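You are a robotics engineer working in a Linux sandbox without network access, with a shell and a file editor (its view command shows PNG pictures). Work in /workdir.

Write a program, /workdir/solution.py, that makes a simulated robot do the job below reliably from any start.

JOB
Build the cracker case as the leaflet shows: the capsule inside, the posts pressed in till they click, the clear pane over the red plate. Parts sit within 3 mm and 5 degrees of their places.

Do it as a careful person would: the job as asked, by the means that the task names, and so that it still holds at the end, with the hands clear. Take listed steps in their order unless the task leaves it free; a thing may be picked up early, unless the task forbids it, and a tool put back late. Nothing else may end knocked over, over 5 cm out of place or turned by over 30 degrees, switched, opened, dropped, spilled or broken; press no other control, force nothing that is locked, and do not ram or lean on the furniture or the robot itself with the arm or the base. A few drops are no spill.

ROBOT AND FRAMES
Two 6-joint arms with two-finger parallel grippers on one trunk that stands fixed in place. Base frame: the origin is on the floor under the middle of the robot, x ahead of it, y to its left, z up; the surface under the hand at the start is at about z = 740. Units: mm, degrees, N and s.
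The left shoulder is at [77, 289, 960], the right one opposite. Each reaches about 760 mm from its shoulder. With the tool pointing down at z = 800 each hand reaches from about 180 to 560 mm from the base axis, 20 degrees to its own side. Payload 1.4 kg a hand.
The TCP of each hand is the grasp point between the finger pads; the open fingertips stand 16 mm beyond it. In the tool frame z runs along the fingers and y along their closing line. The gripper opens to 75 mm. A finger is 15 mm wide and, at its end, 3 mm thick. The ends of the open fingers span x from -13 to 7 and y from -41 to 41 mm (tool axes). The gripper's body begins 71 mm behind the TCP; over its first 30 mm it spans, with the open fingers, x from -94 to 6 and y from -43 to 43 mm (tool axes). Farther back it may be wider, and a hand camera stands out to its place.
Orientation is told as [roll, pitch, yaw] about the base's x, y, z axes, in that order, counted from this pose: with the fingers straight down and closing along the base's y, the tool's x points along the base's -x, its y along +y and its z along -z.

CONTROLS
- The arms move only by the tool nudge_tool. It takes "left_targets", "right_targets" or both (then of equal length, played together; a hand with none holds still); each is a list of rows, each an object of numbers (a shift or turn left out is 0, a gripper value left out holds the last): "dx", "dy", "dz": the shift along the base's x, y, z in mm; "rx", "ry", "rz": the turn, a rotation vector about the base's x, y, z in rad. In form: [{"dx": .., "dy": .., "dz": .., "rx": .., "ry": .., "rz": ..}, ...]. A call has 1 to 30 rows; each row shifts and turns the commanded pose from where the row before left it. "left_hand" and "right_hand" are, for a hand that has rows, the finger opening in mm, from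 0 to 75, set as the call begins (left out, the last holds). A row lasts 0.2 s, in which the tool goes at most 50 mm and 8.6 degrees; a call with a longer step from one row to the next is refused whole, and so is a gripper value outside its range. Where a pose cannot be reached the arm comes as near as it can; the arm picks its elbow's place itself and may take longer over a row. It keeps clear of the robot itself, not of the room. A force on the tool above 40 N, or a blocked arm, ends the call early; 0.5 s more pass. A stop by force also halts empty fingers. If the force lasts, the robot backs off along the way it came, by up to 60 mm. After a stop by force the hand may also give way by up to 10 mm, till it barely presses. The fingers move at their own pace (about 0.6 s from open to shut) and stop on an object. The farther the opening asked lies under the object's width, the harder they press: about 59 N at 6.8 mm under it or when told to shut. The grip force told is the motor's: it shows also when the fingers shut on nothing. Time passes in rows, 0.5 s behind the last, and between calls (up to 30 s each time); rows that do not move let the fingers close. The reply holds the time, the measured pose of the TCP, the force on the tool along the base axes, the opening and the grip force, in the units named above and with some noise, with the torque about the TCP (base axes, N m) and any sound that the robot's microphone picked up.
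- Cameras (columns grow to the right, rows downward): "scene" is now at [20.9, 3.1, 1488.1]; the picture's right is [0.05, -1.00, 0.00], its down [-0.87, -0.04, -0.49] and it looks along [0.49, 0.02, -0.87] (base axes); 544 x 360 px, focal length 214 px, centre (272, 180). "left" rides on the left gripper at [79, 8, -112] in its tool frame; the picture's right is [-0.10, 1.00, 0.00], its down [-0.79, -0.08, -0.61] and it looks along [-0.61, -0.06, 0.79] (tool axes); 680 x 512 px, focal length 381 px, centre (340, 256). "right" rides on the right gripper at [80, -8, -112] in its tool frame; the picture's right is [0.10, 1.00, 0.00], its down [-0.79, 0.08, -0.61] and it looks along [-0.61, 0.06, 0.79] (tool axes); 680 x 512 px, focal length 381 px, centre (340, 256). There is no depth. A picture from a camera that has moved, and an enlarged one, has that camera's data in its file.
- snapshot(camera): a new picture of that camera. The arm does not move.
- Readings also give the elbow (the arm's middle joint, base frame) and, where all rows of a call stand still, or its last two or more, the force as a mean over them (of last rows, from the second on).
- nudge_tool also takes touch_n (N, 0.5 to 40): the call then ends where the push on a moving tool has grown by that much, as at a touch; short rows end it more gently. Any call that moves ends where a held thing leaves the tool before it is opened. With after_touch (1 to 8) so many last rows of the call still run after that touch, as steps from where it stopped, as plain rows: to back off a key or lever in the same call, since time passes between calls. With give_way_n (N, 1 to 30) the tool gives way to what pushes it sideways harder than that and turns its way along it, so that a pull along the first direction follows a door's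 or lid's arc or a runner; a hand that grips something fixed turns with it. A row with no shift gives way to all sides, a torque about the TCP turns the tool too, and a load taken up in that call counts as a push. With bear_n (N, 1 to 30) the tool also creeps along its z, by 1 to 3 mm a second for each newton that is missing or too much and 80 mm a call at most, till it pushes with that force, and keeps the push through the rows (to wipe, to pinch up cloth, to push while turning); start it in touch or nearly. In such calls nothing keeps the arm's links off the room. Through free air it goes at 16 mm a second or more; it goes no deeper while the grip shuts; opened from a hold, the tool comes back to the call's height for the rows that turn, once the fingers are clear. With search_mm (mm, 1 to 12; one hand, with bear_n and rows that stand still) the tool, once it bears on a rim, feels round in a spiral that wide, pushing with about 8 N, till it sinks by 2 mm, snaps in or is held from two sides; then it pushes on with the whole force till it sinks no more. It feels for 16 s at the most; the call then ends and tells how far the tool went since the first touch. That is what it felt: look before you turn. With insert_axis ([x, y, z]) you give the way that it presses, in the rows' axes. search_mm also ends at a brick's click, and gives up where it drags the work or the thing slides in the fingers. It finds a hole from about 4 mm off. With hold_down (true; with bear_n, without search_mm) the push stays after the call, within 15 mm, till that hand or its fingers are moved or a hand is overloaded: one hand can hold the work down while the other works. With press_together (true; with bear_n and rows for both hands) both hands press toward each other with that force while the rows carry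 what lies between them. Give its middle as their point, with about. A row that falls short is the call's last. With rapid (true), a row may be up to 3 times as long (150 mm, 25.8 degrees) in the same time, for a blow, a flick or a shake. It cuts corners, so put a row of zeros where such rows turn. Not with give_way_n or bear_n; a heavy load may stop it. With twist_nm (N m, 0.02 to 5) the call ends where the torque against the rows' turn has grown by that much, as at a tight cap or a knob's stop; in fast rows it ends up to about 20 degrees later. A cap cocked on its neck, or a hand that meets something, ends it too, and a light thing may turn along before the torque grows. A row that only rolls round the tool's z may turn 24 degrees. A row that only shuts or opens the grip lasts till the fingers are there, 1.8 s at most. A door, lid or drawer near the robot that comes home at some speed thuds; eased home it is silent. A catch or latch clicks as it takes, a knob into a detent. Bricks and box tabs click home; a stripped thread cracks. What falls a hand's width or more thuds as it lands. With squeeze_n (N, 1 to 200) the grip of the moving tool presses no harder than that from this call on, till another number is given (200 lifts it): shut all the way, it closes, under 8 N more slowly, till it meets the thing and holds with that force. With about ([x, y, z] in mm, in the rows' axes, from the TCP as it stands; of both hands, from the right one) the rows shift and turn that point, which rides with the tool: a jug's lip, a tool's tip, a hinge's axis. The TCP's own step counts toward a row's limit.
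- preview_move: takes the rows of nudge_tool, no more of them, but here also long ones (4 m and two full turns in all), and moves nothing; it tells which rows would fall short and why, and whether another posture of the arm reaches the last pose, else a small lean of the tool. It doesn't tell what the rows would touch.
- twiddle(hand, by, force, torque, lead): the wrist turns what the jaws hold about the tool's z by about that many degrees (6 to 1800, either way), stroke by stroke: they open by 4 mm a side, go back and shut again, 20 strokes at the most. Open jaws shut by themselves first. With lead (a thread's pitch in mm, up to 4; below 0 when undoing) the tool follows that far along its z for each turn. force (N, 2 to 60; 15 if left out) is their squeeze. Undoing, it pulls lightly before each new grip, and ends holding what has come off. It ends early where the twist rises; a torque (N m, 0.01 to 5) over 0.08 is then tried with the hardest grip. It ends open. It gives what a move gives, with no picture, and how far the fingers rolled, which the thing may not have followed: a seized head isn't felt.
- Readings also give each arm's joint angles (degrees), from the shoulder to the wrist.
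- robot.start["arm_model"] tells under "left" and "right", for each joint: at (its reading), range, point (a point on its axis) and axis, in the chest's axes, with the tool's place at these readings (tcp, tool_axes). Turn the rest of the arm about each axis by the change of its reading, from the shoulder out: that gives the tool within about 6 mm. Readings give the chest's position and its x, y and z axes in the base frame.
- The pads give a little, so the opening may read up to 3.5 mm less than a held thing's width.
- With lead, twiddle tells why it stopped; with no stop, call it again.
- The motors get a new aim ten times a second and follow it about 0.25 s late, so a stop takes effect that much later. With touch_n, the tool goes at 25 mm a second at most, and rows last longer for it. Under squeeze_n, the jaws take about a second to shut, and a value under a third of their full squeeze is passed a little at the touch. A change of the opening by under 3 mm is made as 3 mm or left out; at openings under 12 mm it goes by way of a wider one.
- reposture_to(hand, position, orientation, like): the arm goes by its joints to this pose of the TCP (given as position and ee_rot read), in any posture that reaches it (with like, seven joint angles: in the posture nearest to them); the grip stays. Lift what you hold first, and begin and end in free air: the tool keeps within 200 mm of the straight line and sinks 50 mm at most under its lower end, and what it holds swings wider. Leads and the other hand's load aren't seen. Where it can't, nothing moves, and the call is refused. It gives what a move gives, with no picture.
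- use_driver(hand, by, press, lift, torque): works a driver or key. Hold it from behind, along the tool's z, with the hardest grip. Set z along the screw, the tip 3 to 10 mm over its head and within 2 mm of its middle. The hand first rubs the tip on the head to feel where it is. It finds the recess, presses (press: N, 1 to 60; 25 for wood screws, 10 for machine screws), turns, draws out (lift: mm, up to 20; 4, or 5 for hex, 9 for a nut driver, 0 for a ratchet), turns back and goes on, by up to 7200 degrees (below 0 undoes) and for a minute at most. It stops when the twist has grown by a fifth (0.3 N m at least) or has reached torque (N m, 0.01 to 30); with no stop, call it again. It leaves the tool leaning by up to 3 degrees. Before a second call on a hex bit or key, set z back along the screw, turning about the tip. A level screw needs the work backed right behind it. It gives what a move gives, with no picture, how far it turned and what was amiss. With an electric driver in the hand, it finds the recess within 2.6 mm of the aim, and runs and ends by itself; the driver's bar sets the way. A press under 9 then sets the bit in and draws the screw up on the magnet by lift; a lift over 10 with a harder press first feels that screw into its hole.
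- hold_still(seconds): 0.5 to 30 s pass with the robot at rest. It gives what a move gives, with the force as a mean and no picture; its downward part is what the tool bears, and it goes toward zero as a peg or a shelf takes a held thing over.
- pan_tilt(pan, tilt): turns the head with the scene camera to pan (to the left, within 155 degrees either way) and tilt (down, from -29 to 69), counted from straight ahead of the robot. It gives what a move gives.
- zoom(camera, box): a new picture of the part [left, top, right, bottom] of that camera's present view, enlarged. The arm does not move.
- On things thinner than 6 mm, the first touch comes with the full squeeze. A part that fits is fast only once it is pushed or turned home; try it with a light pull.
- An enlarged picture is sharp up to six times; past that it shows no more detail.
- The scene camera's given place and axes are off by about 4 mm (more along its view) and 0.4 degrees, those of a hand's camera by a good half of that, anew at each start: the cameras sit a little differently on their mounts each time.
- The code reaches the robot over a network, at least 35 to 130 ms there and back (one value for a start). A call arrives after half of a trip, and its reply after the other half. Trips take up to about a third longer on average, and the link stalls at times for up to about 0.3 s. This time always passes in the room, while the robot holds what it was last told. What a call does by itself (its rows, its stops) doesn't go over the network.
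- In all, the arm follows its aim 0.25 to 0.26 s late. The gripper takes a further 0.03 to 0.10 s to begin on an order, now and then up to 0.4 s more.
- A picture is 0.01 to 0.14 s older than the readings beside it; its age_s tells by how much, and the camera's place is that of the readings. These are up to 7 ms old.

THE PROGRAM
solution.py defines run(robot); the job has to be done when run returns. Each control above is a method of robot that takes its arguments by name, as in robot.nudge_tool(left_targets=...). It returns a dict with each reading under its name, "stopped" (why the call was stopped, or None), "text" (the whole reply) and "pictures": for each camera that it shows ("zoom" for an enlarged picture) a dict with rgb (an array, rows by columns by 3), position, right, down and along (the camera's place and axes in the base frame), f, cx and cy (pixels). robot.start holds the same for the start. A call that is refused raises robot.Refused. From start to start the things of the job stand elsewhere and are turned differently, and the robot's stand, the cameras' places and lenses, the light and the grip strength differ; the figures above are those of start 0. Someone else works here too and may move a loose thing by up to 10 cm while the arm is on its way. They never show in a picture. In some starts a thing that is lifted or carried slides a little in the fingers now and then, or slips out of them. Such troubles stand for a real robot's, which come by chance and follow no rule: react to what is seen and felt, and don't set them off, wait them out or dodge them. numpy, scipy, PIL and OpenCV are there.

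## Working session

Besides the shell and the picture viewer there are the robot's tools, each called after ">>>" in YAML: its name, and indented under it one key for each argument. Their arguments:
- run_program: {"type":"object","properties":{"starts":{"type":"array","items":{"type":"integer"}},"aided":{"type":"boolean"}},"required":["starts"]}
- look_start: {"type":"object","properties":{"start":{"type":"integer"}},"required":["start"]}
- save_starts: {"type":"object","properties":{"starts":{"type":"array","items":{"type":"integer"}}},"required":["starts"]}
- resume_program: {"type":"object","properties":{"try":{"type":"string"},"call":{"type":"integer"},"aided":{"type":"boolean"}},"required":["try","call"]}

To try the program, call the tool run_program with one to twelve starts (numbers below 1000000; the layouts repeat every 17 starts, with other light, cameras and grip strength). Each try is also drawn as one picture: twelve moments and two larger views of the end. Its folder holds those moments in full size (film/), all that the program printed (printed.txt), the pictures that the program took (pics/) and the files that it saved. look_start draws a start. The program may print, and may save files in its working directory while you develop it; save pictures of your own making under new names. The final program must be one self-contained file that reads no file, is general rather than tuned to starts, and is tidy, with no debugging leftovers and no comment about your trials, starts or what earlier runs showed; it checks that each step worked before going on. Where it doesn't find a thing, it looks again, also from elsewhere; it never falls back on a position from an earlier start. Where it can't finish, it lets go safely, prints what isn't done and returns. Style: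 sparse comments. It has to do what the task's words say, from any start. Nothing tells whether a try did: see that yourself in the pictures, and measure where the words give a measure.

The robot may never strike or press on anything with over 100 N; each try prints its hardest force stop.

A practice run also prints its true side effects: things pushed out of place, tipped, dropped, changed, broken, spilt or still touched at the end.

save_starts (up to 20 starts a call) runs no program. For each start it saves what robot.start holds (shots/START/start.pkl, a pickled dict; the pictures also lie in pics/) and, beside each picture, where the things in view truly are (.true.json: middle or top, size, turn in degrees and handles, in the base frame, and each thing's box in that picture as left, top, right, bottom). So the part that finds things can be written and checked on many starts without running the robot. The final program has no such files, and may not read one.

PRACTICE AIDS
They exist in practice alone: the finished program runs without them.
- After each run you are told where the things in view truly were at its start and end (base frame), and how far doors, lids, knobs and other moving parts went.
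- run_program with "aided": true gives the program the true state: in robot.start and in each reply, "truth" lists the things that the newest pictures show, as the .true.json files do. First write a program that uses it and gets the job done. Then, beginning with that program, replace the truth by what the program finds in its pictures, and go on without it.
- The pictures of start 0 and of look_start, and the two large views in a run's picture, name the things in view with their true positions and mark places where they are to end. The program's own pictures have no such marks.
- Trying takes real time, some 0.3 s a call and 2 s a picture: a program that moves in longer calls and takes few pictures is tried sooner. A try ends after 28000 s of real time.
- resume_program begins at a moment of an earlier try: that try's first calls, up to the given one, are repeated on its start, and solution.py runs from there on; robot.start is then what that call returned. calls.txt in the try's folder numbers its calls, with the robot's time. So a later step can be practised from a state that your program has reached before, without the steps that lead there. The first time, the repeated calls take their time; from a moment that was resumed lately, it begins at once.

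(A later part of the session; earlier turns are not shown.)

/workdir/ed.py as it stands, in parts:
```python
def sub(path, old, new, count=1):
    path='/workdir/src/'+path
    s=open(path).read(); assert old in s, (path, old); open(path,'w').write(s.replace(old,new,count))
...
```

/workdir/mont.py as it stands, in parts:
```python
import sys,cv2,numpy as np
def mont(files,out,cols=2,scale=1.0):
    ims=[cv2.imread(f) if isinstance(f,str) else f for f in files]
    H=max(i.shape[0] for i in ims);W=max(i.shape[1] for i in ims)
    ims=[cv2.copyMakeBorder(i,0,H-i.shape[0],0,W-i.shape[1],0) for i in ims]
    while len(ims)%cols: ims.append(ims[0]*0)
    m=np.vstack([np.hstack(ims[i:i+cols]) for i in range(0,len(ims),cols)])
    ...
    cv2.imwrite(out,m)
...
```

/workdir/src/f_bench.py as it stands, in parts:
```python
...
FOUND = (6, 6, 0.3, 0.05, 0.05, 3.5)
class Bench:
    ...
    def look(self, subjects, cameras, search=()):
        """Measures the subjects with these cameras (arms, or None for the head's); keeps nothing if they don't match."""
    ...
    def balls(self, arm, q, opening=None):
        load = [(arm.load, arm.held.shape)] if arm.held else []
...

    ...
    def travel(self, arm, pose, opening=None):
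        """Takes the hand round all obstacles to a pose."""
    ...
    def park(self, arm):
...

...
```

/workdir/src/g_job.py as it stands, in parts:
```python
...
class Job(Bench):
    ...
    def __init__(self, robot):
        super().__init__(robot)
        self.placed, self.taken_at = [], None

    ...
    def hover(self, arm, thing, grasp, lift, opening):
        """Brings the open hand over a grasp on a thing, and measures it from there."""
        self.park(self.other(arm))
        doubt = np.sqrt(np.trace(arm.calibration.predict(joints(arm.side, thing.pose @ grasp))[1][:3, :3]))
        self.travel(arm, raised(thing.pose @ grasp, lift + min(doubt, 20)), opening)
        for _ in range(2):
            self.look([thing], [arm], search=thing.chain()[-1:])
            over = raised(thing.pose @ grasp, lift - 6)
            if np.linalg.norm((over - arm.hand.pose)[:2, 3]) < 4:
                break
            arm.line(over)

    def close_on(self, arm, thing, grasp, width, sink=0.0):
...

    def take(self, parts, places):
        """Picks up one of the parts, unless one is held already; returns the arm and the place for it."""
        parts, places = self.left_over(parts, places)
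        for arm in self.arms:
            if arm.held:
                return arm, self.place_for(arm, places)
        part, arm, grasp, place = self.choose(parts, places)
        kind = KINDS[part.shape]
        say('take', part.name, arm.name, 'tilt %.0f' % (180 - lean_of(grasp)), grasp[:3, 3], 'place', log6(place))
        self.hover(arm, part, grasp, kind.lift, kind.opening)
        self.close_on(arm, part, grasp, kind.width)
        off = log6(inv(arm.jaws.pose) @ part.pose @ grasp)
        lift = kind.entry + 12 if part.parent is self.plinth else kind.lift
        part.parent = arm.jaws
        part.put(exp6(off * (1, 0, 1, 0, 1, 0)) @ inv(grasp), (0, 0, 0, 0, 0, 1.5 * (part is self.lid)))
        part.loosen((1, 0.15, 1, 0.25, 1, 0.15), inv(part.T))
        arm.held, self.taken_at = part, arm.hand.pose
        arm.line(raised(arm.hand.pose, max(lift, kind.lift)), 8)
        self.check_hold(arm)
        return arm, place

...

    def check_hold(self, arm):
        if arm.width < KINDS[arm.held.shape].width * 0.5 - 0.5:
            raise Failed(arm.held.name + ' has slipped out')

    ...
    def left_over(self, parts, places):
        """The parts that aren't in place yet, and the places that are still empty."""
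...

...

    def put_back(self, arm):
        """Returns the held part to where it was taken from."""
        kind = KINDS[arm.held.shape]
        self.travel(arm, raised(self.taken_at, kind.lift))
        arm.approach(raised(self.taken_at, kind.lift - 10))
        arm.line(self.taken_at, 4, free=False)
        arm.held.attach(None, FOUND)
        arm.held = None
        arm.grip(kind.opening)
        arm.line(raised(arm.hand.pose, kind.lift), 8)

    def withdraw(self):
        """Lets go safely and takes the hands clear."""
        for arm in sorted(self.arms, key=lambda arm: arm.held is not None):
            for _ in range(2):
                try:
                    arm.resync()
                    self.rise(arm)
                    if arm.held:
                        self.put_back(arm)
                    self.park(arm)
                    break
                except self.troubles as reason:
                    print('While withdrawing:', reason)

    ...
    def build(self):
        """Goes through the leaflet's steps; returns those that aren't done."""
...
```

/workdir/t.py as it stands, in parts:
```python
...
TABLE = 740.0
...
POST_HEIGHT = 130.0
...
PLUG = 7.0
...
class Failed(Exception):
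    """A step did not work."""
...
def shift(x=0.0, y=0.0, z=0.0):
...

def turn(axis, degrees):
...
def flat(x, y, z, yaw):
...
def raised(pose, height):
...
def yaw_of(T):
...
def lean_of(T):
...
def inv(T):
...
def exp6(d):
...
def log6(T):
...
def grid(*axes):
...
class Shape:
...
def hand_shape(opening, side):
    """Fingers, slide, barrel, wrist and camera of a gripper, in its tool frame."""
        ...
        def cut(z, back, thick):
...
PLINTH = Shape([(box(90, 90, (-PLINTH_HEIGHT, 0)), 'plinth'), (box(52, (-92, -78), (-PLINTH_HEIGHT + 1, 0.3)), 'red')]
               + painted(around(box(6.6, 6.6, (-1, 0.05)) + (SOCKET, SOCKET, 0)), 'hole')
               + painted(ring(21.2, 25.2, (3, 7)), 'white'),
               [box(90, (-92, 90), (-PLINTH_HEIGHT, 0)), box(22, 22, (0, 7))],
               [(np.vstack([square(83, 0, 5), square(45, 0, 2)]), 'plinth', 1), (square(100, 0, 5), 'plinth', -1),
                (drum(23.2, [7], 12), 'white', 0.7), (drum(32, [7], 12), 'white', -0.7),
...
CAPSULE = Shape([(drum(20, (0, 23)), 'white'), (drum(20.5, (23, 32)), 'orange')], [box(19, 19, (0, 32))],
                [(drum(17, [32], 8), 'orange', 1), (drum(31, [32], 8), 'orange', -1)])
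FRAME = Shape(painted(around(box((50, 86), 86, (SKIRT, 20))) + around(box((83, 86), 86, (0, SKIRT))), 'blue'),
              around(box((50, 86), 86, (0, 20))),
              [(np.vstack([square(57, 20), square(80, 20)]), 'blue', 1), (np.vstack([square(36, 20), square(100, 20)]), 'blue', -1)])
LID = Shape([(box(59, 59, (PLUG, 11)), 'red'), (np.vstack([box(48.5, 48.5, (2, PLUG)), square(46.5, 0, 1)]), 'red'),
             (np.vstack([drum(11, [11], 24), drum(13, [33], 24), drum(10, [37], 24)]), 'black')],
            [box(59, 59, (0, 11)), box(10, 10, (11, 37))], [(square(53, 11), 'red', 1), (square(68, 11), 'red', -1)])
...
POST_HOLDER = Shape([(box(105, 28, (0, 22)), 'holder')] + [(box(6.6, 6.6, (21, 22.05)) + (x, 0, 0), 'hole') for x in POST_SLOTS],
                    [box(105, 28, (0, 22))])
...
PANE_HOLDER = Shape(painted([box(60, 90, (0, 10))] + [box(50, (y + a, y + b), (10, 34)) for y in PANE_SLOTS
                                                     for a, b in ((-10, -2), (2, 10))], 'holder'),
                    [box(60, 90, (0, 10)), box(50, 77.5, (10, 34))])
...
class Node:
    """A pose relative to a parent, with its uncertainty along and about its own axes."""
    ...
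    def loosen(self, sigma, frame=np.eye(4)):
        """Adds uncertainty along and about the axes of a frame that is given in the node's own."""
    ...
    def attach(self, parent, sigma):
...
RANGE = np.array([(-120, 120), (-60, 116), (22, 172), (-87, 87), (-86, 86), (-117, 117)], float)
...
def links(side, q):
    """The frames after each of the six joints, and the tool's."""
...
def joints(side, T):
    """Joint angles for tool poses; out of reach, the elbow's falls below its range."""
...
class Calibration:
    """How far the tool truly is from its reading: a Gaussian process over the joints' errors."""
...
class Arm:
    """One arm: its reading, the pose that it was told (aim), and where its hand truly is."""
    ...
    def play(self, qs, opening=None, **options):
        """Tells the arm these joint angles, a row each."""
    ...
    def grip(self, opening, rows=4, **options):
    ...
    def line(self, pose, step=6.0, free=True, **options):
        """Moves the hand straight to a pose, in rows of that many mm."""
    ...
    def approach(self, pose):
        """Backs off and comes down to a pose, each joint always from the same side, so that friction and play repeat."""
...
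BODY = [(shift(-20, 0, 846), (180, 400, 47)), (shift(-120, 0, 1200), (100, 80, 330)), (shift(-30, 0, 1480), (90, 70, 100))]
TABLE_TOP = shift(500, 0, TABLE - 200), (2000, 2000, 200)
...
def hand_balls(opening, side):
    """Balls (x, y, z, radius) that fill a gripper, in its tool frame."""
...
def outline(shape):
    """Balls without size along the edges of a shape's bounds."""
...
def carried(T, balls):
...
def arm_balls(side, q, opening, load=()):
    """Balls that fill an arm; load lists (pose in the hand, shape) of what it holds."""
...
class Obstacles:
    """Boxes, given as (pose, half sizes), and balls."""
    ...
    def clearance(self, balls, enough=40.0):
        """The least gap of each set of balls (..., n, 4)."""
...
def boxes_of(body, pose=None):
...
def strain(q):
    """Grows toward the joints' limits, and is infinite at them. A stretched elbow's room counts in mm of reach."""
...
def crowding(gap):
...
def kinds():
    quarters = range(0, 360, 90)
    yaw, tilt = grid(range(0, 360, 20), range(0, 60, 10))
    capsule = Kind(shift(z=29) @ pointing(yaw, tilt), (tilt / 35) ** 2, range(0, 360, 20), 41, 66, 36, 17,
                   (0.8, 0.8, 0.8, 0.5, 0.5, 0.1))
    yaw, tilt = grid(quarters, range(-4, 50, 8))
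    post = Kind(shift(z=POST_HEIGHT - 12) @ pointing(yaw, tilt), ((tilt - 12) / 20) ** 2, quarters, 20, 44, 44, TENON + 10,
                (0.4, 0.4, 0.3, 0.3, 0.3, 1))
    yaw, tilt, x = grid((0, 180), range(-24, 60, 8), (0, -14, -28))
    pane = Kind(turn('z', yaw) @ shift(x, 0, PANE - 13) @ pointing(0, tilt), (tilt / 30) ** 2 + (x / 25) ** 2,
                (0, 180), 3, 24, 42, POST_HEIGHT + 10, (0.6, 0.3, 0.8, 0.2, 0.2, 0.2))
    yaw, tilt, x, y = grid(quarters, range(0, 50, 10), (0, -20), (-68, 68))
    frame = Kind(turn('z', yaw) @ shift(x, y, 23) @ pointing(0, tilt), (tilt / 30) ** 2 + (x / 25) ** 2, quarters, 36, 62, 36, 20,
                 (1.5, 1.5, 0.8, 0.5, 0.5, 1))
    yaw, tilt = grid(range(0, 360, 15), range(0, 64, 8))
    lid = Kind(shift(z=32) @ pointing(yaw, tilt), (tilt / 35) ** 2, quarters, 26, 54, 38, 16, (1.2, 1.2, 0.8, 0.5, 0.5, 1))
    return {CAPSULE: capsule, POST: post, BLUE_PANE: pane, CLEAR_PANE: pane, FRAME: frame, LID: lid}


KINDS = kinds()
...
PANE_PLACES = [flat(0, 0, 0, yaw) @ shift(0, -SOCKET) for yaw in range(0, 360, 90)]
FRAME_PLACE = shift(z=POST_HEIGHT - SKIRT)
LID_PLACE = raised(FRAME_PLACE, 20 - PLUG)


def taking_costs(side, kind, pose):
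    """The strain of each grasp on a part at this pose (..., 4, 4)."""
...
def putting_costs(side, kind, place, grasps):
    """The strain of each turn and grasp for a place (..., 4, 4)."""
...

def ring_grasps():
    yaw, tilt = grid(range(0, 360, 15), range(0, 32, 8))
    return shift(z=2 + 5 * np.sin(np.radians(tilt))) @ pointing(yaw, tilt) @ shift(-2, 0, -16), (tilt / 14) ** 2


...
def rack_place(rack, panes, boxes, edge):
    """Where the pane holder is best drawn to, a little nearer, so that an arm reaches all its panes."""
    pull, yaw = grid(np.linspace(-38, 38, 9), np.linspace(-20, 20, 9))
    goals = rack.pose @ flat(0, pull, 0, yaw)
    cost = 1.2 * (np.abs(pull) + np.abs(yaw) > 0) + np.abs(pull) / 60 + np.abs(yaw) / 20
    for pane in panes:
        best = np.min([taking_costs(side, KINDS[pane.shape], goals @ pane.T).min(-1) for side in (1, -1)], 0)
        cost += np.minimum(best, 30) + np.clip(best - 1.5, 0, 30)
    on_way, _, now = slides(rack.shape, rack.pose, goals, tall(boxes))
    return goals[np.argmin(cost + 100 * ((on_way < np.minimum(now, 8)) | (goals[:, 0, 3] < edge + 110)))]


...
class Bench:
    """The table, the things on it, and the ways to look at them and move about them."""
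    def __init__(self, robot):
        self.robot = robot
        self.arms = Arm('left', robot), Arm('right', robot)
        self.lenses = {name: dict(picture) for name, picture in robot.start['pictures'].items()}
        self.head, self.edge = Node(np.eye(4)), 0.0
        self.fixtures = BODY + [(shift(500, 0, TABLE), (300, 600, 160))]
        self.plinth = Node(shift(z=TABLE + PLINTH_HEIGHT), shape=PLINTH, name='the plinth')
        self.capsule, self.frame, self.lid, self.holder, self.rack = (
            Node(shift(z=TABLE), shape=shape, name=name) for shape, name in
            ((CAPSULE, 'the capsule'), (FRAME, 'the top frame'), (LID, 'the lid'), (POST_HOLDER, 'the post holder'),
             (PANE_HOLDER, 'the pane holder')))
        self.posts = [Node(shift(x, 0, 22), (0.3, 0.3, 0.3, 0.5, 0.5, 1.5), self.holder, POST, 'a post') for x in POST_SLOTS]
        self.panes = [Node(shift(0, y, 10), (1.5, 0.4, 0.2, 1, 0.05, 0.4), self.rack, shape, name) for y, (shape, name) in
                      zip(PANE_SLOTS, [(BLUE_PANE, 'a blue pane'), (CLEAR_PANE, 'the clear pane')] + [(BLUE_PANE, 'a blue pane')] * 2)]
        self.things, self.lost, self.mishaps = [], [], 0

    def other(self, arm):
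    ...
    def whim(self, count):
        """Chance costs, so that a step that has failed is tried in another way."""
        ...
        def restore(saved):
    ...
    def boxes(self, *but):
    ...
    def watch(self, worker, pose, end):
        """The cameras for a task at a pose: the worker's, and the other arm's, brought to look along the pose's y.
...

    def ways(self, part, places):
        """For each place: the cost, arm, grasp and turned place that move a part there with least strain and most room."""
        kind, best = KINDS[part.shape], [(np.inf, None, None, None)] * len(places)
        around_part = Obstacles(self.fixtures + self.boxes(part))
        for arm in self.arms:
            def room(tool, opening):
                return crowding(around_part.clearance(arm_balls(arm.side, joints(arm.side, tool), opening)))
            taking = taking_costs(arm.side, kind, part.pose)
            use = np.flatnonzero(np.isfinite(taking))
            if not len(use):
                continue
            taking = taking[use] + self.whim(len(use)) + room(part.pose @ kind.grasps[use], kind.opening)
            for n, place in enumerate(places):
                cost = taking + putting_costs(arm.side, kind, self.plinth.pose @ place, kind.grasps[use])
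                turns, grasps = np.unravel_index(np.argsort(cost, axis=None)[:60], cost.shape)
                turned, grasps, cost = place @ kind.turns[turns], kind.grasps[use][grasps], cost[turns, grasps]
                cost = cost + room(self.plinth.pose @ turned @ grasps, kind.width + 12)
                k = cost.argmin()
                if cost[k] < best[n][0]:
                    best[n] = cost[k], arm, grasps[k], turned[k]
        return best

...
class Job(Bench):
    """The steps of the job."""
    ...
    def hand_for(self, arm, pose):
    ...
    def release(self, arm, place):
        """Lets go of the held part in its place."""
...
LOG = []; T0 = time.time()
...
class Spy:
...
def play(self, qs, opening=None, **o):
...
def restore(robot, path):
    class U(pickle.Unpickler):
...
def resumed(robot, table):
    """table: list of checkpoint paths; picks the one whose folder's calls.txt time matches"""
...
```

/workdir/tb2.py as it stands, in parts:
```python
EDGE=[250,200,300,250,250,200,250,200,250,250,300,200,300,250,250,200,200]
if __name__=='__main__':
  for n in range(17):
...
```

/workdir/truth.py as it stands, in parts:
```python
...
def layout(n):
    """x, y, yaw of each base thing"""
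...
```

```bash
cd /workdir && cp -r src src_028 && grep -h "take .* pane" runs/02[58]_*/log.txt | sed 's/.*pane //; s/ place.*//' | sort | uniq -c | sort -rn | head -30
python3 - <<'E'
from ed import *
sub('e_plan.py', "range(-24, 60, 8), (0, -14, -28))", "range(-24, 60, 8), (0, -14, -28, -44))")
sub('e_plan.py', '''def ring_grasps():''', '''def meeting_costs(side, kind, grasps):
    """The strain of each meeting place and grasp."""
    tool = MEETINGS[:, None] @ grasps
    return 0.5 * (strain(joints(side, tool)) + strain(joints(side, raised(tool, kind.lift))))


def passing_costs(side, kind, holds):
    """The cost of handing a part over, for each hold of the arm on that side and each grasp of the other."""
    ours, theirs = carried(holds, hand_balls(kind.opening, side)), carried(kind.grasps, hand_balls(kind.opening, -side))
    gaps = np.array([(cdist(theirs[..., :3].reshape(-1, 3), hand[:, :3]) - hand[:, 3]).min(1) for hand in ours])
    cost = crowding((gaps.reshape(len(holds), *theirs.shape[:2]) - theirs[..., 3]).min(-1) - 12)
    i, j = np.nonzero(np.isfinite(cost))
    if len(i):
        cost[i, j] += (meeting_costs(side, kind, holds)[:, i] + meeting_costs(-side, kind, kind.grasps)[:, j]).min(0)
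    return cost + kind.costs + HAND_OVER


def ring_grasps():''')
sub('e_plan.py', '''LID_PLACE = raised(FRAME_PLACE, 20 - PLUG)
''', '''LID_PLACE = raised(FRAME_PLACE, 20 - PLUG)
MEETINGS = flat(*grid(range(280, 481, 40), range(-120, 121, 40), (850, 890, 930), range(0, 360, 15)))
HAND_OVER = 2.0
''')
cut('f_bench.py', '    def ways(self, part, places):', None, '''    def room(self, arm, part, tools, opening):
        obstacles = Obstacles(self.fixtures + self.boxes(part))
        return crowding(obstacles.clearance(arm_balls(arm.side, joints(arm.side, tools), opening)))

    def putting(self, arm, part, places, grasps):
        """The cost of putting a part in, for each place, turn and grasp."""
        kind, places = KINDS[part.shape], self.plinth.pose @ np.array(places)
        tools = (places[:, None] @ kind.turns)[:, :, None] @ grasps
        return putting_costs(arm.side, kind, places, grasps) + np.minimum(self.room(arm, part, tools, kind.width + 12), 25)

    def choose(self, parts, places):
        """The part to move next, with the arm that takes it, its grasp and its place, so that the others can follow."""
        kind = KINDS[parts[0].shape]
        taking = np.array([[taking_costs(arm.side, kind, part.pose) + self.whim(len(kind.grasps))
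                            + self.room(arm, part, part.pose @ kind.grasps, kind.opening) for part in parts] for arm in self.arms])
        putting = np.array([self.putting(arm, parts[0], places, kind.grasps).min(1) for arm in self.arms])
        cost = taking[:, :, None] + putting[:, None]
        if cost.min((0, 3)).max() > 2 * HAND_OVER:
            passing = np.array([passing_costs(arm.side, kind, kind.grasps) for arm in self.arms])
            cost = np.minimum(cost, taking[:, :, None] + (passing[:, None] + putting[::-1, :, None]).min(-1)[:, None])
        least, each = np.minimum(cost.min((0, 3)), 40), range(len(parts))
        order = min(itertools.permutations(range(len(places))), key=lambda order: least[each, order].sum())
        k = least[each, order].argmin()
        say('choose', least.ravel(), order, k)
        cost = cost[:, k, order[k]]
        if not np.isfinite(cost.min()):
            raise Failed(parts[k].name + ' is out of reach')
        arm, grasp = np.unravel_index(cost.argmin(), cost.shape)
        return parts[k], self.arms[arm], kind.grasps[grasp], places[order[k]]
''')
E
cat > off.py <<'E'
def say(*a): print(*a)
class Dummy: 
    Refused=Exception
j=restore(Dummy(),'runs/028_start125/ck_251_set_pane.pkl')
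j.mishaps=0
t=time.time()
part,arm,grasp,place=j.choose([j.panes[1]],PANE_PLACES[:1])
print(time.time()-t, arm.name, grasp[:3,3], 180-lean_of(grasp))
kind=KINDS[part.shape]
p=passing_costs(arm.side,kind,grasp[None])[0]
o=j.other(arm)
put=j.putting(o,part,[place],kind.grasps).min((0,1))
for k in np.argsort(p+put)[:6]:
    g=kind.grasps[k]; m=(meeting_costs(arm.side,kind,grasp[None])+meeting_costs(o.side,kind,g[None]))[:,0]
    print('%.1f %.1f'%(p[k],put[k]),g[:3,3],'%.0f'%(180-lean_of(g)),'%.1f'%m.min(),MEETINGS[m.argmin()][:3,3],yaw_of(MEETINGS[m.argmin()]), [round(float(m[MEETINGS[:,2,3]==z].min()),1) for z in (850,890,930)])
E
cat src/[a-h]_*.py src/z_dev.py off.py > t.py; python3 t.py
```

```text
     35 right tilt 24 [  0.   0. 115.]
     27 right tilt 32 [  0.   0. 115.]
     15 right tilt 40 [  0.   0. 115.]
      4 right tilt 56 [  0.   0. 115.]
      3 right tilt 48 [  0.   0. 115.]
      2 right tilt 16 [  0.   0. 115.]
      2 left tilt 48 [  0.   0. 115.]
      1 left tilt 40 [  0.   0. 115.]
      1 left tilt 32 [-14.   0. 115.]
      1 left tilt 32 [  0.   0. 115.]
choose [12.8] (0,) 0
1.170485496520996 right [ 44.  -0. 115.] 56.0
5.4 0.8 [-28.   0. 115.] 32 0.1 [280.   0. 850.] -90.00000000000001 [0.1, 0.2, 0.5]
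5.0 1.3 [-14.   0. 115.] 40 0.1 [280.  40. 850.] -90.00000000000001 [0.1, 0.1, 0.3]
5.2 2.4 [-28.   0. 115.] 40 0.1 [280.  40. 850.] -90.00000000000001 [0.1, 0.1, 0.3]
6.5 2.2 [-44.   0. 115.] 24 0.2 [280.  40. 850.] -75.00000000000003 [0.2, 0.4, 1.0]
6.5 2.5 [-44.   0. 115.] 32 0.1 [280.   0. 850.] -90.00000000000001 [0.1, 0.3, 0.5]
7.0 9.2 [-44.   0. 115.] 40 0.1 [320.   0. 850.] -90.00000000000001 [0.1, 0.2, 0.3]
```

```bash
cd /workdir && python3 - <<'E'
from ed import *
sub('f_bench.py', "passing_costs(arm.side, kind, kind.grasps) for arm", "passing_costs(arm.side, kind, kind.grasps) - 0.7 * kind.costs[:, None] for arm")
sub('e_plan.py', "(850, 890, 930)", "(870, 930)")
sub('e_plan.py', "HAND_OVER = 2.0", "HAND_OVER = 2.5")
cut('g_job.py', '    def take(self, parts, places):', '    def check_hold(self, arm):', '''    def hold(self, arm, part, grasp):
        """Notes that the fingers have closed on a part, and centred it."""
        off = log6(inv(arm.jaws.pose) @ part.pose @ grasp)
        part.parent, arm.held = arm.jaws, part
        part.put(exp6(off * (1, 0, 1, 0, 1, 0)) @ inv(grasp), (0, 0, 0, 0, 0, 1.5 * (part is self.lid)))
        part.loosen((1, 0.15, 1, 0.25, 1, 0.15), inv(part.T))

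    def take(self, parts, places):
        """Picks up one of the parts, unless one is held already; returns the arm that holds it and its place."""
        parts, places = self.left_over(parts, places)
        for arm in self.arms:
            if arm.held:
                return self.assign(arm, places)
        part, arm, grasp, place = self.choose(parts, places)
        kind = KINDS[part.shape]
        say('take', part.name, arm.name, 'tilt %.0f' % (180 - lean_of(grasp)), grasp[:3, 3], 'place', log6(place))
        self.park(self.other(arm))
        self.hover(arm, part, grasp, kind.lift, kind.opening)
        self.close_on(arm, part, grasp, kind.width)
        lift = max(kind.lift, (kind.entry + 12) * (part.parent is self.plinth))
        self.taken_from = part.pose
        self.hold(arm, part, grasp)
        arm.line(raised(arm.hand.pose, lift), 8)
        self.check_hold(arm)
        return self.assign(arm, [place])

    def assign(self, arm, places):
        """The arm that puts the held part in, and the turned place; hands the part over if that is easier."""
        part, other = arm.held, self.other(arm)
        kind, hold = KINDS[part.shape], inv(arm.load)[None]
        cost = self.putting(arm, part, places, hold)
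        if cost.min() > HAND_OVER:
            onward = self.putting(other, part, places, kind.grasps) + passing_costs(arm.side, kind, hold)
            say('assign', cost.min(), onward.min())
            if onward.min() < cost.min():
                self.hand_over(arm, other, kind.grasps[onward.min((0, 1)).argmin()])
                arm, cost = other, onward
        if not np.isfinite(cost.min()):
            raise Failed('the place of %s is out of reach' % part.name)
        n, k, _ = np.unravel_index(cost.argmin(), cost.shape)
        return arm, places[n] @ kind.turns[k]

    def hand_over(self, giver, taker, grasp):
        part, hold = giver.held, inv(giver.load)
        kind = KINDS[part.shape]
        cost = (meeting_costs(giver.side, kind, hold[None]) + meeting_costs(taker.side, kind, grasp[None]))[:, 0]
        use, obstacles = np.argsort(cost)[:200], Obstacles(self.fixtures + self.boxes())
        room = np.minimum(obstacles.clearance(self.balls(giver, joints(giver.side, MEETINGS[use] @ hold)), 80.0),
                          obstacles.clearance(self.balls(taker, joints(taker.side, MEETINGS[use] @ grasp)), 80.0))
        meeting = MEETINGS[use[np.argmin(cost[use] + crowding(room - 25) + self.whim(len(use)))]]
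        say('meeting', meeting[:3, 3], yaw_of(meeting), hold[:3, 3], 180 - lean_of(hold), grasp[:3, 3], 180 - lean_of(grasp))
        self.park(taker)
        self.travel(giver, meeting @ hold)
        self.check_hold(giver)
        self.travel(taker, raised(part.pose @ grasp, kind.lift + 10), kind.opening + 10)
        self.look([part], self.arms, search=[part])
        taker.line(raised(part.pose @ grasp, kind.lift - 6))
        self.close_on(taker, part, grasp, kind.width)
        self.hold(taker, part, grasp)
        giver.held = None
        giver.grip(kind.opening + 10)
        giver.line(raised(giver.hand.pose, kind.lift), 8)
        self.check_hold(taker)
        self.park(giver)

''')
sub('g_job.py', '''        self.park(self.other(arm))
        doubt =''', '''        doubt =''')
sub('g_job.py', '''        self.park(self.other(arm))
        self.hover(arm, part''', '''        self.hover(arm, part''')
sub('g_job.py', '''        doubt =''', '''        self.park(self.other(arm))
        doubt =''')
sub('g_job.py', "self.placed, self.taken_at = [], None", "self.placed, self.taken_from = [], None")
cut('g_job.py', '    def put_back(self, arm):', '    def withdraw(self):', '''    def put_back(self, arm):
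        """Returns the held part to where it was taken from."""
        kind, pose = KINDS[arm.held.shape], self.taken_from @ inv(arm.load)
        self.travel(arm, raised(pose, kind.lift))
        arm.approach(raised(pose, kind.lift - 10))
        arm.line(pose, 4, free=False)
        arm.held.attach(None, FOUND)
        arm.held = None
        arm.grip(kind.opening)
        arm.line(raised(arm.hand.pose, kind.lift), 8)

''')
E
cat > ex.py <<'E'

def run(robot):
    robot = Spy(robot)
    j = resumed(robot, ['028_start125/ck_251_set_pane.pkl'])
    print(j.build()); j.withdraw()
    pickle.dump(LOG, open('log.pkl', 'wb'))
E
./mk.sh ex.py; grep -n "self.park(self.other" src/g_job.py; sed -n 251p runs/028_start125/calls.txt
```

```text
21:        self.park(self.other(arm))
251 396.7 s snapshot
```

>>> resume_program:
  try: "028_start125"
  call: 251

```text
start 125: the program ran to its end; ended at 589 s after 104 calls; force stops 0; side effects: none; picture: runs/029_start125/film.png
truly, at the start (base frame, mm): case plinth middle [435.0, 135.0, 755.0], turned 177.0 degrees; blue pane middle [580.0, -180.0, 814.0], turned -101.0 degrees; blue pane middle [448.0, -154.0, 814.0], turned -101.0 degrees; blue pane middle [536.0, -171.0, 814.0], turned -101.0 degrees; clear pane middle [492.0, -163.0, 814.0], turned -101.0 degrees; drying capsule middle [553.0, -37.0, 756.0], turned -91.0 degrees; top frame middle [382.0, 351.0, 750.0], turned -97.0 degrees; case lid middle [560.0, 411.0, 758.0], turned 174.0 degrees; slotted post middle [325.0, -7.0, 820.0], turned -82.0 degrees; slotted post middle [332.0, -58.0, 820.0], turned -82.0 degrees; slotted post middle [339.0, -110.0, 820.0], turned -82.0 degrees; slotted post middle [346.0, -161.0, 820.0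], turned -82.0 degrees; white cracker box left lid wing middle [335.0, -417.0, 741.0], turned to 0.0 degrees (shut 90.0, open 0.0); white cracker box left back ear middle [325.0, -521.0, 741.0], turned to 0.0 degrees (shut 90.0, open 0.0); white cracker box lid middle [445.0, -420.0, 741.0], turned to 0.0 degrees (shut 90.0, open 0.0); white cracker box back wall middle [445.0, -521.0, 741.0], turned to -0.0 degrees (shut 90.0, open 0.0)
truly, at the end (base frame, mm): case plinth middle [344.0, 141.0, 755.0], turned -165.0 degrees; blue pane middle [276.0, 122.0, 828.0], turned -75.0 degrees; top frame middle [344.0, 140.0, 892.0], turned -75.0 degrees; case lid middle [344.0, 140.0, 914.0], turned 105.0 degrees; slotted post middle [258.0, 189.0, 822.0], turned 15.0 degrees; slotted post middle [295.0, 54.0, 822.0], turned -74.0 degrees; white cracker box left back ear middle [325.0, -521.0, 741.0], turned to 0.0 degrees (shut 90.0, open 0.0); white cracker box left lid wing middle [335.0, -417.0, 741.0], turned to 0.0 degrees (shut 90.0, open 0.0); white cracker box left side middle [324.0, -627.0, 741.0], turned to 0.0 degrees (shut 90.0, open 0.0); white cracker box lid middle [445.0, -420.0, 741.0], turned to 0.0 degrees (shut 90.0, open 0.0); white cracker box back wall middle [445.0, -521.0, 741.0], turned to -0.0 degrees (shut 90.0, open 0.0); white cracker box left front ear middle [324.0, -734.0, 741.0], turned to -0.0 degrees (shut 90.0, open 0.0); white cracker box lid flap middle [445.0, -324.0, 741.0], turned to 0.0 degrees (shut 90.0, open 0.0); white cracker box middle [445.0, -627.0, 741.0], turned 0.0 degrees
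truly, parts that move: white cracker box left lid wing turns from 90 (shut) to 0 (open) degrees: 0 at the start, 0 to 0 on the way, 0 at the end; white cracker box left back ear turns from 90 (shut) to 0 (open) degrees: 0 at the start, 0 to 0 on the way, 0 at the end; white cracker box lid turns from 90 (shut) to 0 (open) degrees: 0 at the start, 0 to 0 on the way, 0 at the end; white cracker box back wall turns from 90 (shut) to 0 (open) degrees: -0 at the start, -0 to -0 on the way, -0 at the end; white cracker box left side turns from 90 (shut) to 0 (open) degrees: 0 at the start, 0 to 0 on the way, 0 at the end; white cracker box lid flap turns from 90 (shut) to 0 (open) degrees: 0 at the start, 0 to 0 on the way, 0 at the end; white cracker box right lid wing turns from 90 (shut) to 0 (open) degrees: 0 at the start, 0 to 0 on the way, 0 at the end; white cracker box left front ear turns from 90 (shut) to 0 (open) degrees: -0 at the start, -0 to -0 on the way, -0 at the end
[]
```

```bash
cd /workdir && cut -c1-170 runs/029_start125/log.txt | head -40; ls runs/029_start125/fits | head -5
```

```text
[253] choose [8.7] (0,) 0
[253] take the clear pane right tilt 56 [ 44.  -0. 115.] place [  0. -70.   0.   0.   0.   0.]
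[256] fit 96 0.3s  lid:0.65/0.31 pane:0.83/0.52 <ight hand 3.1mm 0.9d>
[258] fit 97 0.3s  pane:0.76/0.50 <ight hand 1.9mm 0.4d>
[258] fit 98 0.3s  pane:0.85/0.57 <ight hand 1.9mm 0.4d>
[259] at grasp [-0.5 -1.7 -2.1 -0.2 -0.2  0.2]
[260] width 2.1
[261] assign 25.745906241204473 6.506987913968027
[261] meeting [280. -80. 870.] -90.00000000000001 [ 44.9   1.  115.8] 56.281144537240976 [-28.   0. 115.] 32.0
[266] fit 99 0.4s  post:0.18/0.19 pane:0.68/0.37 <lear pane 4.4mm 1.2d> <left hand 2.2mm 0.4d> <ight hand 1.7mm 0.6d>
[266] fit 100 0.4s  post:0.18/0.19 pane:0.70/0.36 <lear pane 8.1mm 1.4d> <left hand 2.2mm 0.4d> <ight hand 1.1mm 0.6d>
[268] at grasp [-1.1 -1.1 -1.2  0.5 -0.3  0.3]
[269] width 2.1
[273] overlook 1.4057519584208096 105.0 42.0 -25.0 340.0 51.64884950705974 -0.0
[277] fit 101 0.3s  plin:0.80/0.72 <he plinth 2.0mm 0.1d> pane:0.66/0.71 <lear pane 7.3mm 1.0d> <left hand 5.3mm 1.0d>
[277] fit 102 0.3s  plin:0.80/0.72 <he plinth 2.0mm 0.0d> pane:0.83/0.75 <lear pane 13.3mm 0.9d> <left hand 5.4mm 1.0d>
[277] ends [ 59.2   4.5  15.6 -68.1   7.   28.4] [ 1.1  5.7 -1.2] [-0.2 -0.3  0.7]
[280] fit 103 0.3s  plin:0.76/0.67 post:0.52/0.31 pane:0.62/0.28 pane:0.82/0.74
[280] line_up [ 3.6 -0.1  1.4] [ 0.3 -0.5 -0.4] inhand [ 24.    0.2 128.4] jaws [ 0.9 -0.4 -0.2]
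[283] fit 104 0.4s  plin:0.76/0.66 post:0.53/0.33 pane:0.71/0.30 pane:0.80/0.77 pane:0.68/0.30
[283] fit 105 0.4s  plin:0.76/0.66 post:0.53/0.33 pane:0.69/0.30 pane:0.79/0.77 pane:0.68/0.30
[283] line_up [0.4 0.  0.2] [-0.1 -0.2  0.1] inhand [ 23.9   0.2 128.1] jaws [ 0.9 -0.4 -0.2]
[286] fit 106 0.3s  plin:0.75/0.67 post:0.48/0.34 pane:0.72/0.30 pane:0.84/0.79 pane:0.70/0.30
[286] fit 107 0.3s  plin:0.75/0.67 post:0.48/0.34 pane:0.72/0.30 pane:0.84/0.79 pane:0.70/0.30
[286] ends [ 63.5   1.   -7.8 -63.3   0.4   9.4] [0.5 7.7 0.2] [ 0.6 -0.4  0.2]
[289] fit 108 0.4s  plin:0.73/0.64 post:0.45/0.30 pane:0.75/0.30 pane:0.82/0.80 pane:0.69/0.30
[289] fit 109 0.4s  plin:0.73/0.64 post:0.45/0.30 pane:0.75/0.30 pane:0.82/0.80 pane:0.69/0.30
[289] ends [ 63.1  -0.2 -19.8 -64.5  -0.1  -9.9] [-0.3  4.5 -0. ] [ 0.1 -0.6  0.3]
[292] fit 110 0.4s  plin:0.75/0.66 post:0.43/0.30 pane:0.86/0.84 pane:0.68/0.30
[292] fit 111 0.4s  plin:0.75/0.66 post:0.43/0.30 pane:0.86/0.85 pane:0.68/0.30
[292] ends [ 64.2  -0.3 -32.9 -63.8  -0.4 -33.3] [-0.5 -0.2  0. ] [-1.6  2.3 -1.8]
[296] fit 112 0.5s  plin:0.75/0.68 post:0.27/0.22 pane:0.85/0.84 pane:0.79/0.30 <left hand 2.2mm 0.5d>
[296] fit 113 0.5s  plin:0.75/0.68 post:0.27/0.22 pane:0.86/0.87 pane:0.80/0.30 <left hand 2.2mm 0.5d>
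[296] ends [  63.    -0.7 -130.1  -65.    -0.3 -130.4] [ 0.1 -0.1 -0.2] [-0.3 -1.6  5.6]
[301] fit 114 0.4s  plin:0.80/0.73 post:0.36/0.27 pane:0.74/0.30 pane:0.85/0.83
[301] placed the clear pane [-0.9 -0.2 -0.   0.2 -0.2 -0.1]
[301] == checkpoint set_pane sim 484 real 569
[301] choose [1.6] (0,) 0
[301] take the top frame left tilt 10 [68. -0. 23.] place [  0.    0.  118.5   0.    0.    0. ]
[305] fit 115 0.2s  fram:0.92/0.81 <left hand 5.8mm 1.0d>
096_0.jpg
097_0.jpg
098_0.jpg
099_0.jpg
099_1.jpg
```

```bash
cd /workdir && python3 mont.py 2 0.9 runs/029_start125/fits/100_0.jpg runs/029_start125/fits/100_1.jpg runs/029_start125/fits/102_0.jpg runs/029_start125/fits/102_1.jpg
```

```text
(no output)
```

View /workdir/pics/a.png

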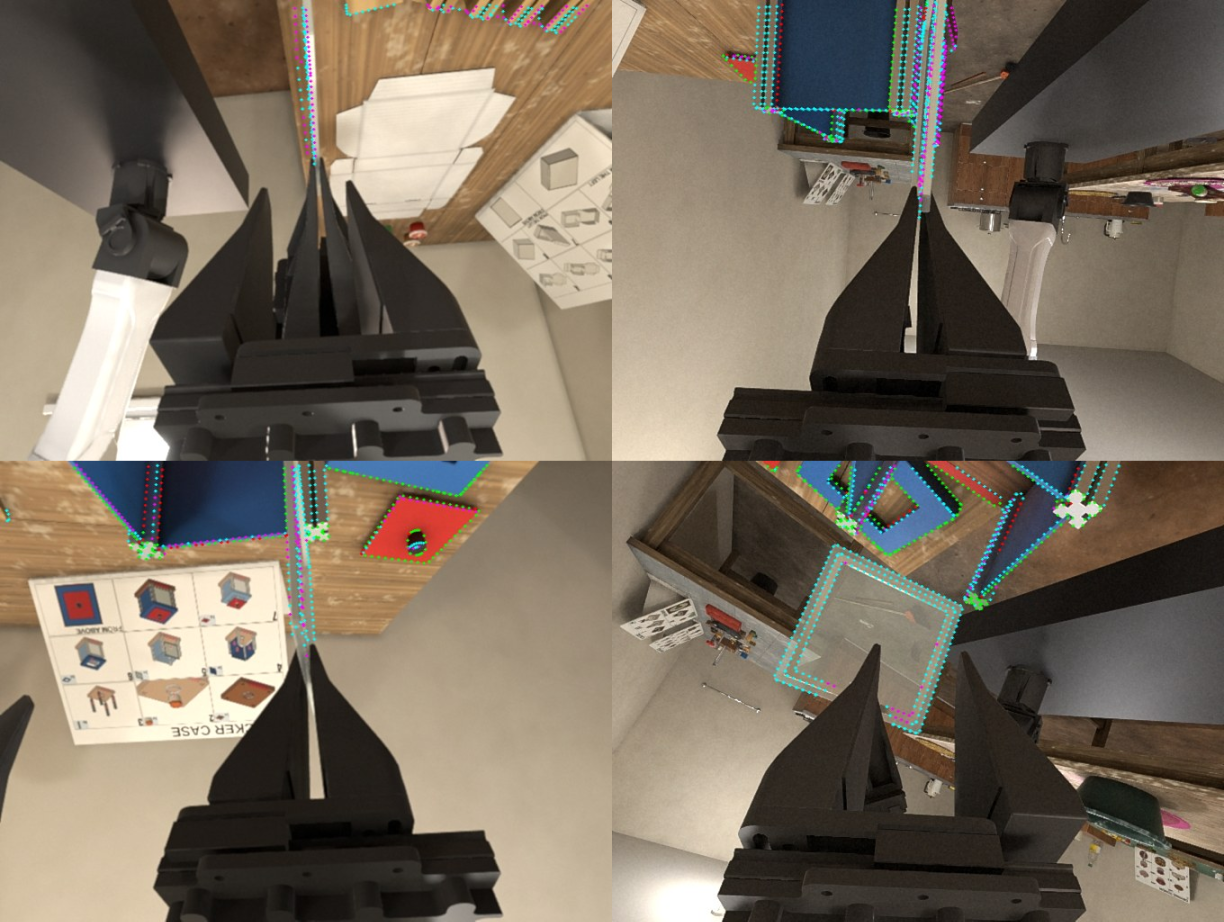

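```bash
cd /workdir && python3 - <<'E'
from ed import *
sub('g_job.py', "        self.look([part], self.arms, search=[part])\n        taker.line", "        self.look([], self.arms)\n        taker.line")
E
cat > off.py <<'E'
import sys
from truth import layout
VERB=False
def say(*a):
    if VERB: print(*a)
    NOTES.append(a)
class Dummy: 
    Refused=Exception
def kin_play(self, qs, opening=None, **o):
    if opening is not None:
        self.opening=opening; self.width=max(opening, getattr(self,'stop',0))
    self.aim=links(self.side,np.clip(qs[-1],*RANGE.T))[6]; self.place(self.aim.copy()); self.snapped=True
    self.hand.shape = hand_shape(round(self.width / 2) * 2, self.side)
Arm.play=kin_play; Arm.resync=lambda s:None; Arm.lead=lambda s,m:0*m; Arm.push=lambda s,*a:np.zeros(6); Arm.note_lag=lambda s,*a:None
Arm.error=lambda s,q:np.eye(4)
Bench.look=lambda s,*a,**k:None
Bench.survey=lambda s:[s.park(a) for a in s.arms]
_close=Job.close_on
def close_on(s,arm,thing,grasp,width,sink=0):
    arm.stop=width-.5; _close(s,arm,thing,grasp,width,0)
Job.close_on=close_on
def insert_pane(s,arm,place):
    s.travel(arm,s.hand_for(arm,raised(place,POST_HEIGHT+22)))
    c=s.watch(arm,s.plinth.pose@raised(place,POST_HEIGHT+10),s.hand_for(arm,place))
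    if c[1] is None: NOTES.append(('NOWATCH',))
    arm.line(s.hand_for(arm,place)); p=arm.held; s.release(arm,place); s.placed.append(p)
Job.insert_pane=insert_pane
def checkpoint(*a): pass
def sample(seed):
    r=np.random.default_rng(seed); U=r.uniform
    while True:
        y0=U(-130,135)
        L={'plinth':[U(350,550),y0+U(-10,10),U(-180,180)],'frame':[U(315,435),y0+U(205,300),U(-15,15)+90*r.integers(4)],
           'lid':[U(500,720),y0+U(200,340),U(-180,180)],'capsule':[U(265,640),y0+U(-170,150),U(-180,180)],
           'post holder':[U(275,395),y0+U(-300,-185),U(-106,-76)],'pane holder':[U(445,565),y0+U(-320,-200),U(-113,-64)]}
        sh={'plinth':PLINTH,'frame':FRAME,'lid':LID,'capsule':CAPSULE,'post holder':POST_HOLDER,'pane holder':PANE_HOLDER}
        N={k:Node(flat(v[0],v[1],0,v[2]+90*0),shape=sh[k]) for k,v in L.items()}
        ok=all(np.hypot(L[k][0]-60,L[k][1]-300*np.sign(L[k][1]+(60 if k=='lid' else 0)))<lim for k,lim in(('lid',668),('capsule',630))) and abs(L['lid'][1])<430 and L['post holder'][1]>-345 and L['pane holder'][1]>-380 and L['pane holder'][1]<-120
        for a,b in itertools.permutations(N,2):
            if not ok: break
            o=Obstacles([(T,(h[0],h[1],300)) for T,h in boxes_of(N[a])])
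            ok=o.clearance(carried(N[b].pose,outline(N[b].shape)))>22 and np.hypot(*(N[a].at-N[b].at)[:2])>75
        if ok: return L
def trial(seed):
    global NOTES
    NOTES=[]
    L=layout(seed) if seed<17 else sample(seed)
    j=restore(Dummy(),'runs/028_start125/ck_30_set_capsule.pkl')
    j.placed=[]; j.stage=0; j.capsule.parent=None; j.mishaps=0
    j.fixtures=BODY+[TABLE_TOP]+[(shift(790,L['plinth'][1]+30,TABLE)@turn('y',8)@shift(100),(100,250,280))]
    j.edge=min(j.edge, min(v[0] for v in L.values())-45)
    for a in j.arms:
        a.calibration=Calibration(a.side); a.bias=np.zeros(6); a.jaws.T=np.eye(4); a.play([np.array([50*a.side,-8,100,80,0,0.])],75)
    for k,n in (('plinth',j.plinth),('frame',j.frame),('lid',j.lid),('capsule',j.capsule),('post holder',j.holder),('pane holder',j.rack)):
        n.put(flat(L[k][0],L[k][1],TABLE+24*(k=='plinth'),L[k][2]),1)
    import io,contextlib
    with contextlib.redirect_stdout(io.StringIO()): missing=j.build()
    s=''
    for a in NOTES:
        if a[0]=='choose':
            n=len(a[2]); c=a[1][a[3]*n+a[2][a[3]]]
            s+=' %.1f'%c if c>2.9 else ' .'
        if a[0]=='meeting': s+='H'
        if a[0]=='NOWATCH': s+='w'
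        if a[0]=='FAILED' and str(a[2]) not in s: s+=' [%s: %s]'%(a[1],a[2])
    return '%d %s %s'%(seed,'MISSING %d'%len(missing) if missing else 'ok',s[:260])
if __name__=='__main__':
    import multiprocessing as mp
    seeds=eval(sys.argv[1])
    if len(seeds)==1: VERB=True; print(layout(seeds[0]) if seeds[0]<17 else sample(seeds[0])); print(trial(seeds[0]))
    else:
        with mp.Pool(os.cpu_count()) as p:
            for l in p.imap(trial,seeds): print(l,flush=True)
E
cp off.py plan_sim.py; nproc; cat src/[a-h]_*.py src/z_dev.py plan_sim.py > t.py; time OMP_NUM_THREADS=1 OPENBLAS_NUM_THREADS=1 python3 t.py "range(17)"
```

```text
2
0 ok  . . . . . . . 3.4 . . .
1 ok  . . . . . . . 4.0 . . .
2 ok  . . . . . . . 3.4 . . .
3 ok  . . . . . . 3.3 13.3 . . .
4 ok  3.1 . . . . . . . . . .
5 ok  . . . . . . . 3.1 . . .
6 ok  . . . . . . . 3.8 5.6 . .
7 ok  . . . . . . . . . . .
8 ok  2.9 . . . . . . 4.7 . . .
9 ok  3.1 . . . . . . 3.2 . . .
10 ok  . . . . . . . . . . .
11 ok  . . . . . . . . . . .
12 ok  . . . . . . . 3.0 . . .
13 ok  . . . . . . 3.4 5.8 . . .
14 ok  . . . . . . . . . . .
15 ok  . . . . . . . . . . .
16 ok  . . . . . . . 3.1 . . .
real	0m58.933s
user	1m44.423s
sys	0m8.512s
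```

```bash
cd /workdir && OMP_NUM_THREADS=1 python3 t.py "[3]" | grep -v "line_up\|at grasp\|width\|entered\|placed\|slide" | cut -c1-160; time OMP_NUM_THREADS=1 OPENBLAS_NUM_THREADS=1 python3 t.py "range(100,180)" | grep -v "ok  [ .]*$"
```

```text
{'plinth': [np.float64(533.9825475935627), np.float64(-97.00015230484361), 1.0], 'frame': [367.0, 135.0, 174.0], 'lid': [653.0, 238.0, 48.0], 'capsule': [346.0,
3 ok  . . . . . . 3.3 13.3 . . .
100 ok  . . . . . . 4.0 4.0 . . .
102 ok  . . . . . . . 3.3 . . .
103 ok  . . . . . . . 3.0 . . .
105 ok  . . . . . . 3.2 2.9 . . .
109 ok  . . . . . . 3.2 4.1 . . .
110 ok  . . . . . . . 4.8 . . .
111 ok  . . . . . . . 3.7 . . .
113 ok  . . . . . . . 3.7 . . .
114 ok  3.4 . . . . . . 3.7 . . .
115 ok  . . . . . . 3.0 4.7 . . .
116 ok  . . . . . . . 7.8H 8.5 . .
117 ok  . . . . . . . 3.1 . . .
118 ok  . . . . . 3.8 3.9 4.7 . . .
120 ok  . . . . . . . 4.5 8.6H . .
122 ok  . . . . . . 3.1 4.6 . . .
124 ok  . . . . . . . 4.4 . . .
128 ok  . . . . . . . 3.6 . . .
131 ok  . . . . . . . 3.1 . . .
132 ok  2.9 . . . . 3.2 3.1 3.5 . . .
135 ok  . . . . . . . 3.2 . . .
136 ok  . . . . . . . 5.3 . . .
137 ok  5.2 . . . . . . 3.4 . . .
141 ok  . . . . . . . 3.1 . . .
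143 ok  . . . . . . . 6.3 . . .
145 ok  . . . . . . . 3.3 . . .
146 ok  . . . . . . 3.8 3.8 . . .
147 ok  . . . . . . . 3.2 . . .
148 ok  . . . . . . . 3.0 . . .
150 ok  . . . . . . . 5.2 . . .
151 ok  3.1 . . . . . . 2.9 . . .
152 ok  . . . . . 3.0 3.0 3.3 3.8 . .
153 ok  . . . . . . . 3.2 . . .
155 ok  . . . . . . . 3.4 . . .
156 ok  . . . . . . 3.0 5.3 . . .
159 ok  . . . . . . . 4.2 . . .
160 ok  . . . . . . . 3.3 . . .
162 ok  . . . . . . 3.0 3.2 . . .
163 ok  . . . . . . . 5.6 . . .
165 ok  . . . . . . . 4.1 . . .
166 ok  . . . . . . . 3.9 . . .
167 ok  3.1 . . . . . . . . . .
169 ok  . . . . . . . 3.6 . . .
170 ok  3.5 . . . . . . 3.1 . . .
173 ok  . . . . . . . 3.5 . . .
176 ok  . . . . . . 3.4 3.5 . . .
178 ok  . . . . . . . 2.9 . . .
179 ok  . . . . . . . 3.5 . . .
real	4m35.738s
user	8m12.686s
sys	0m41.045s
```

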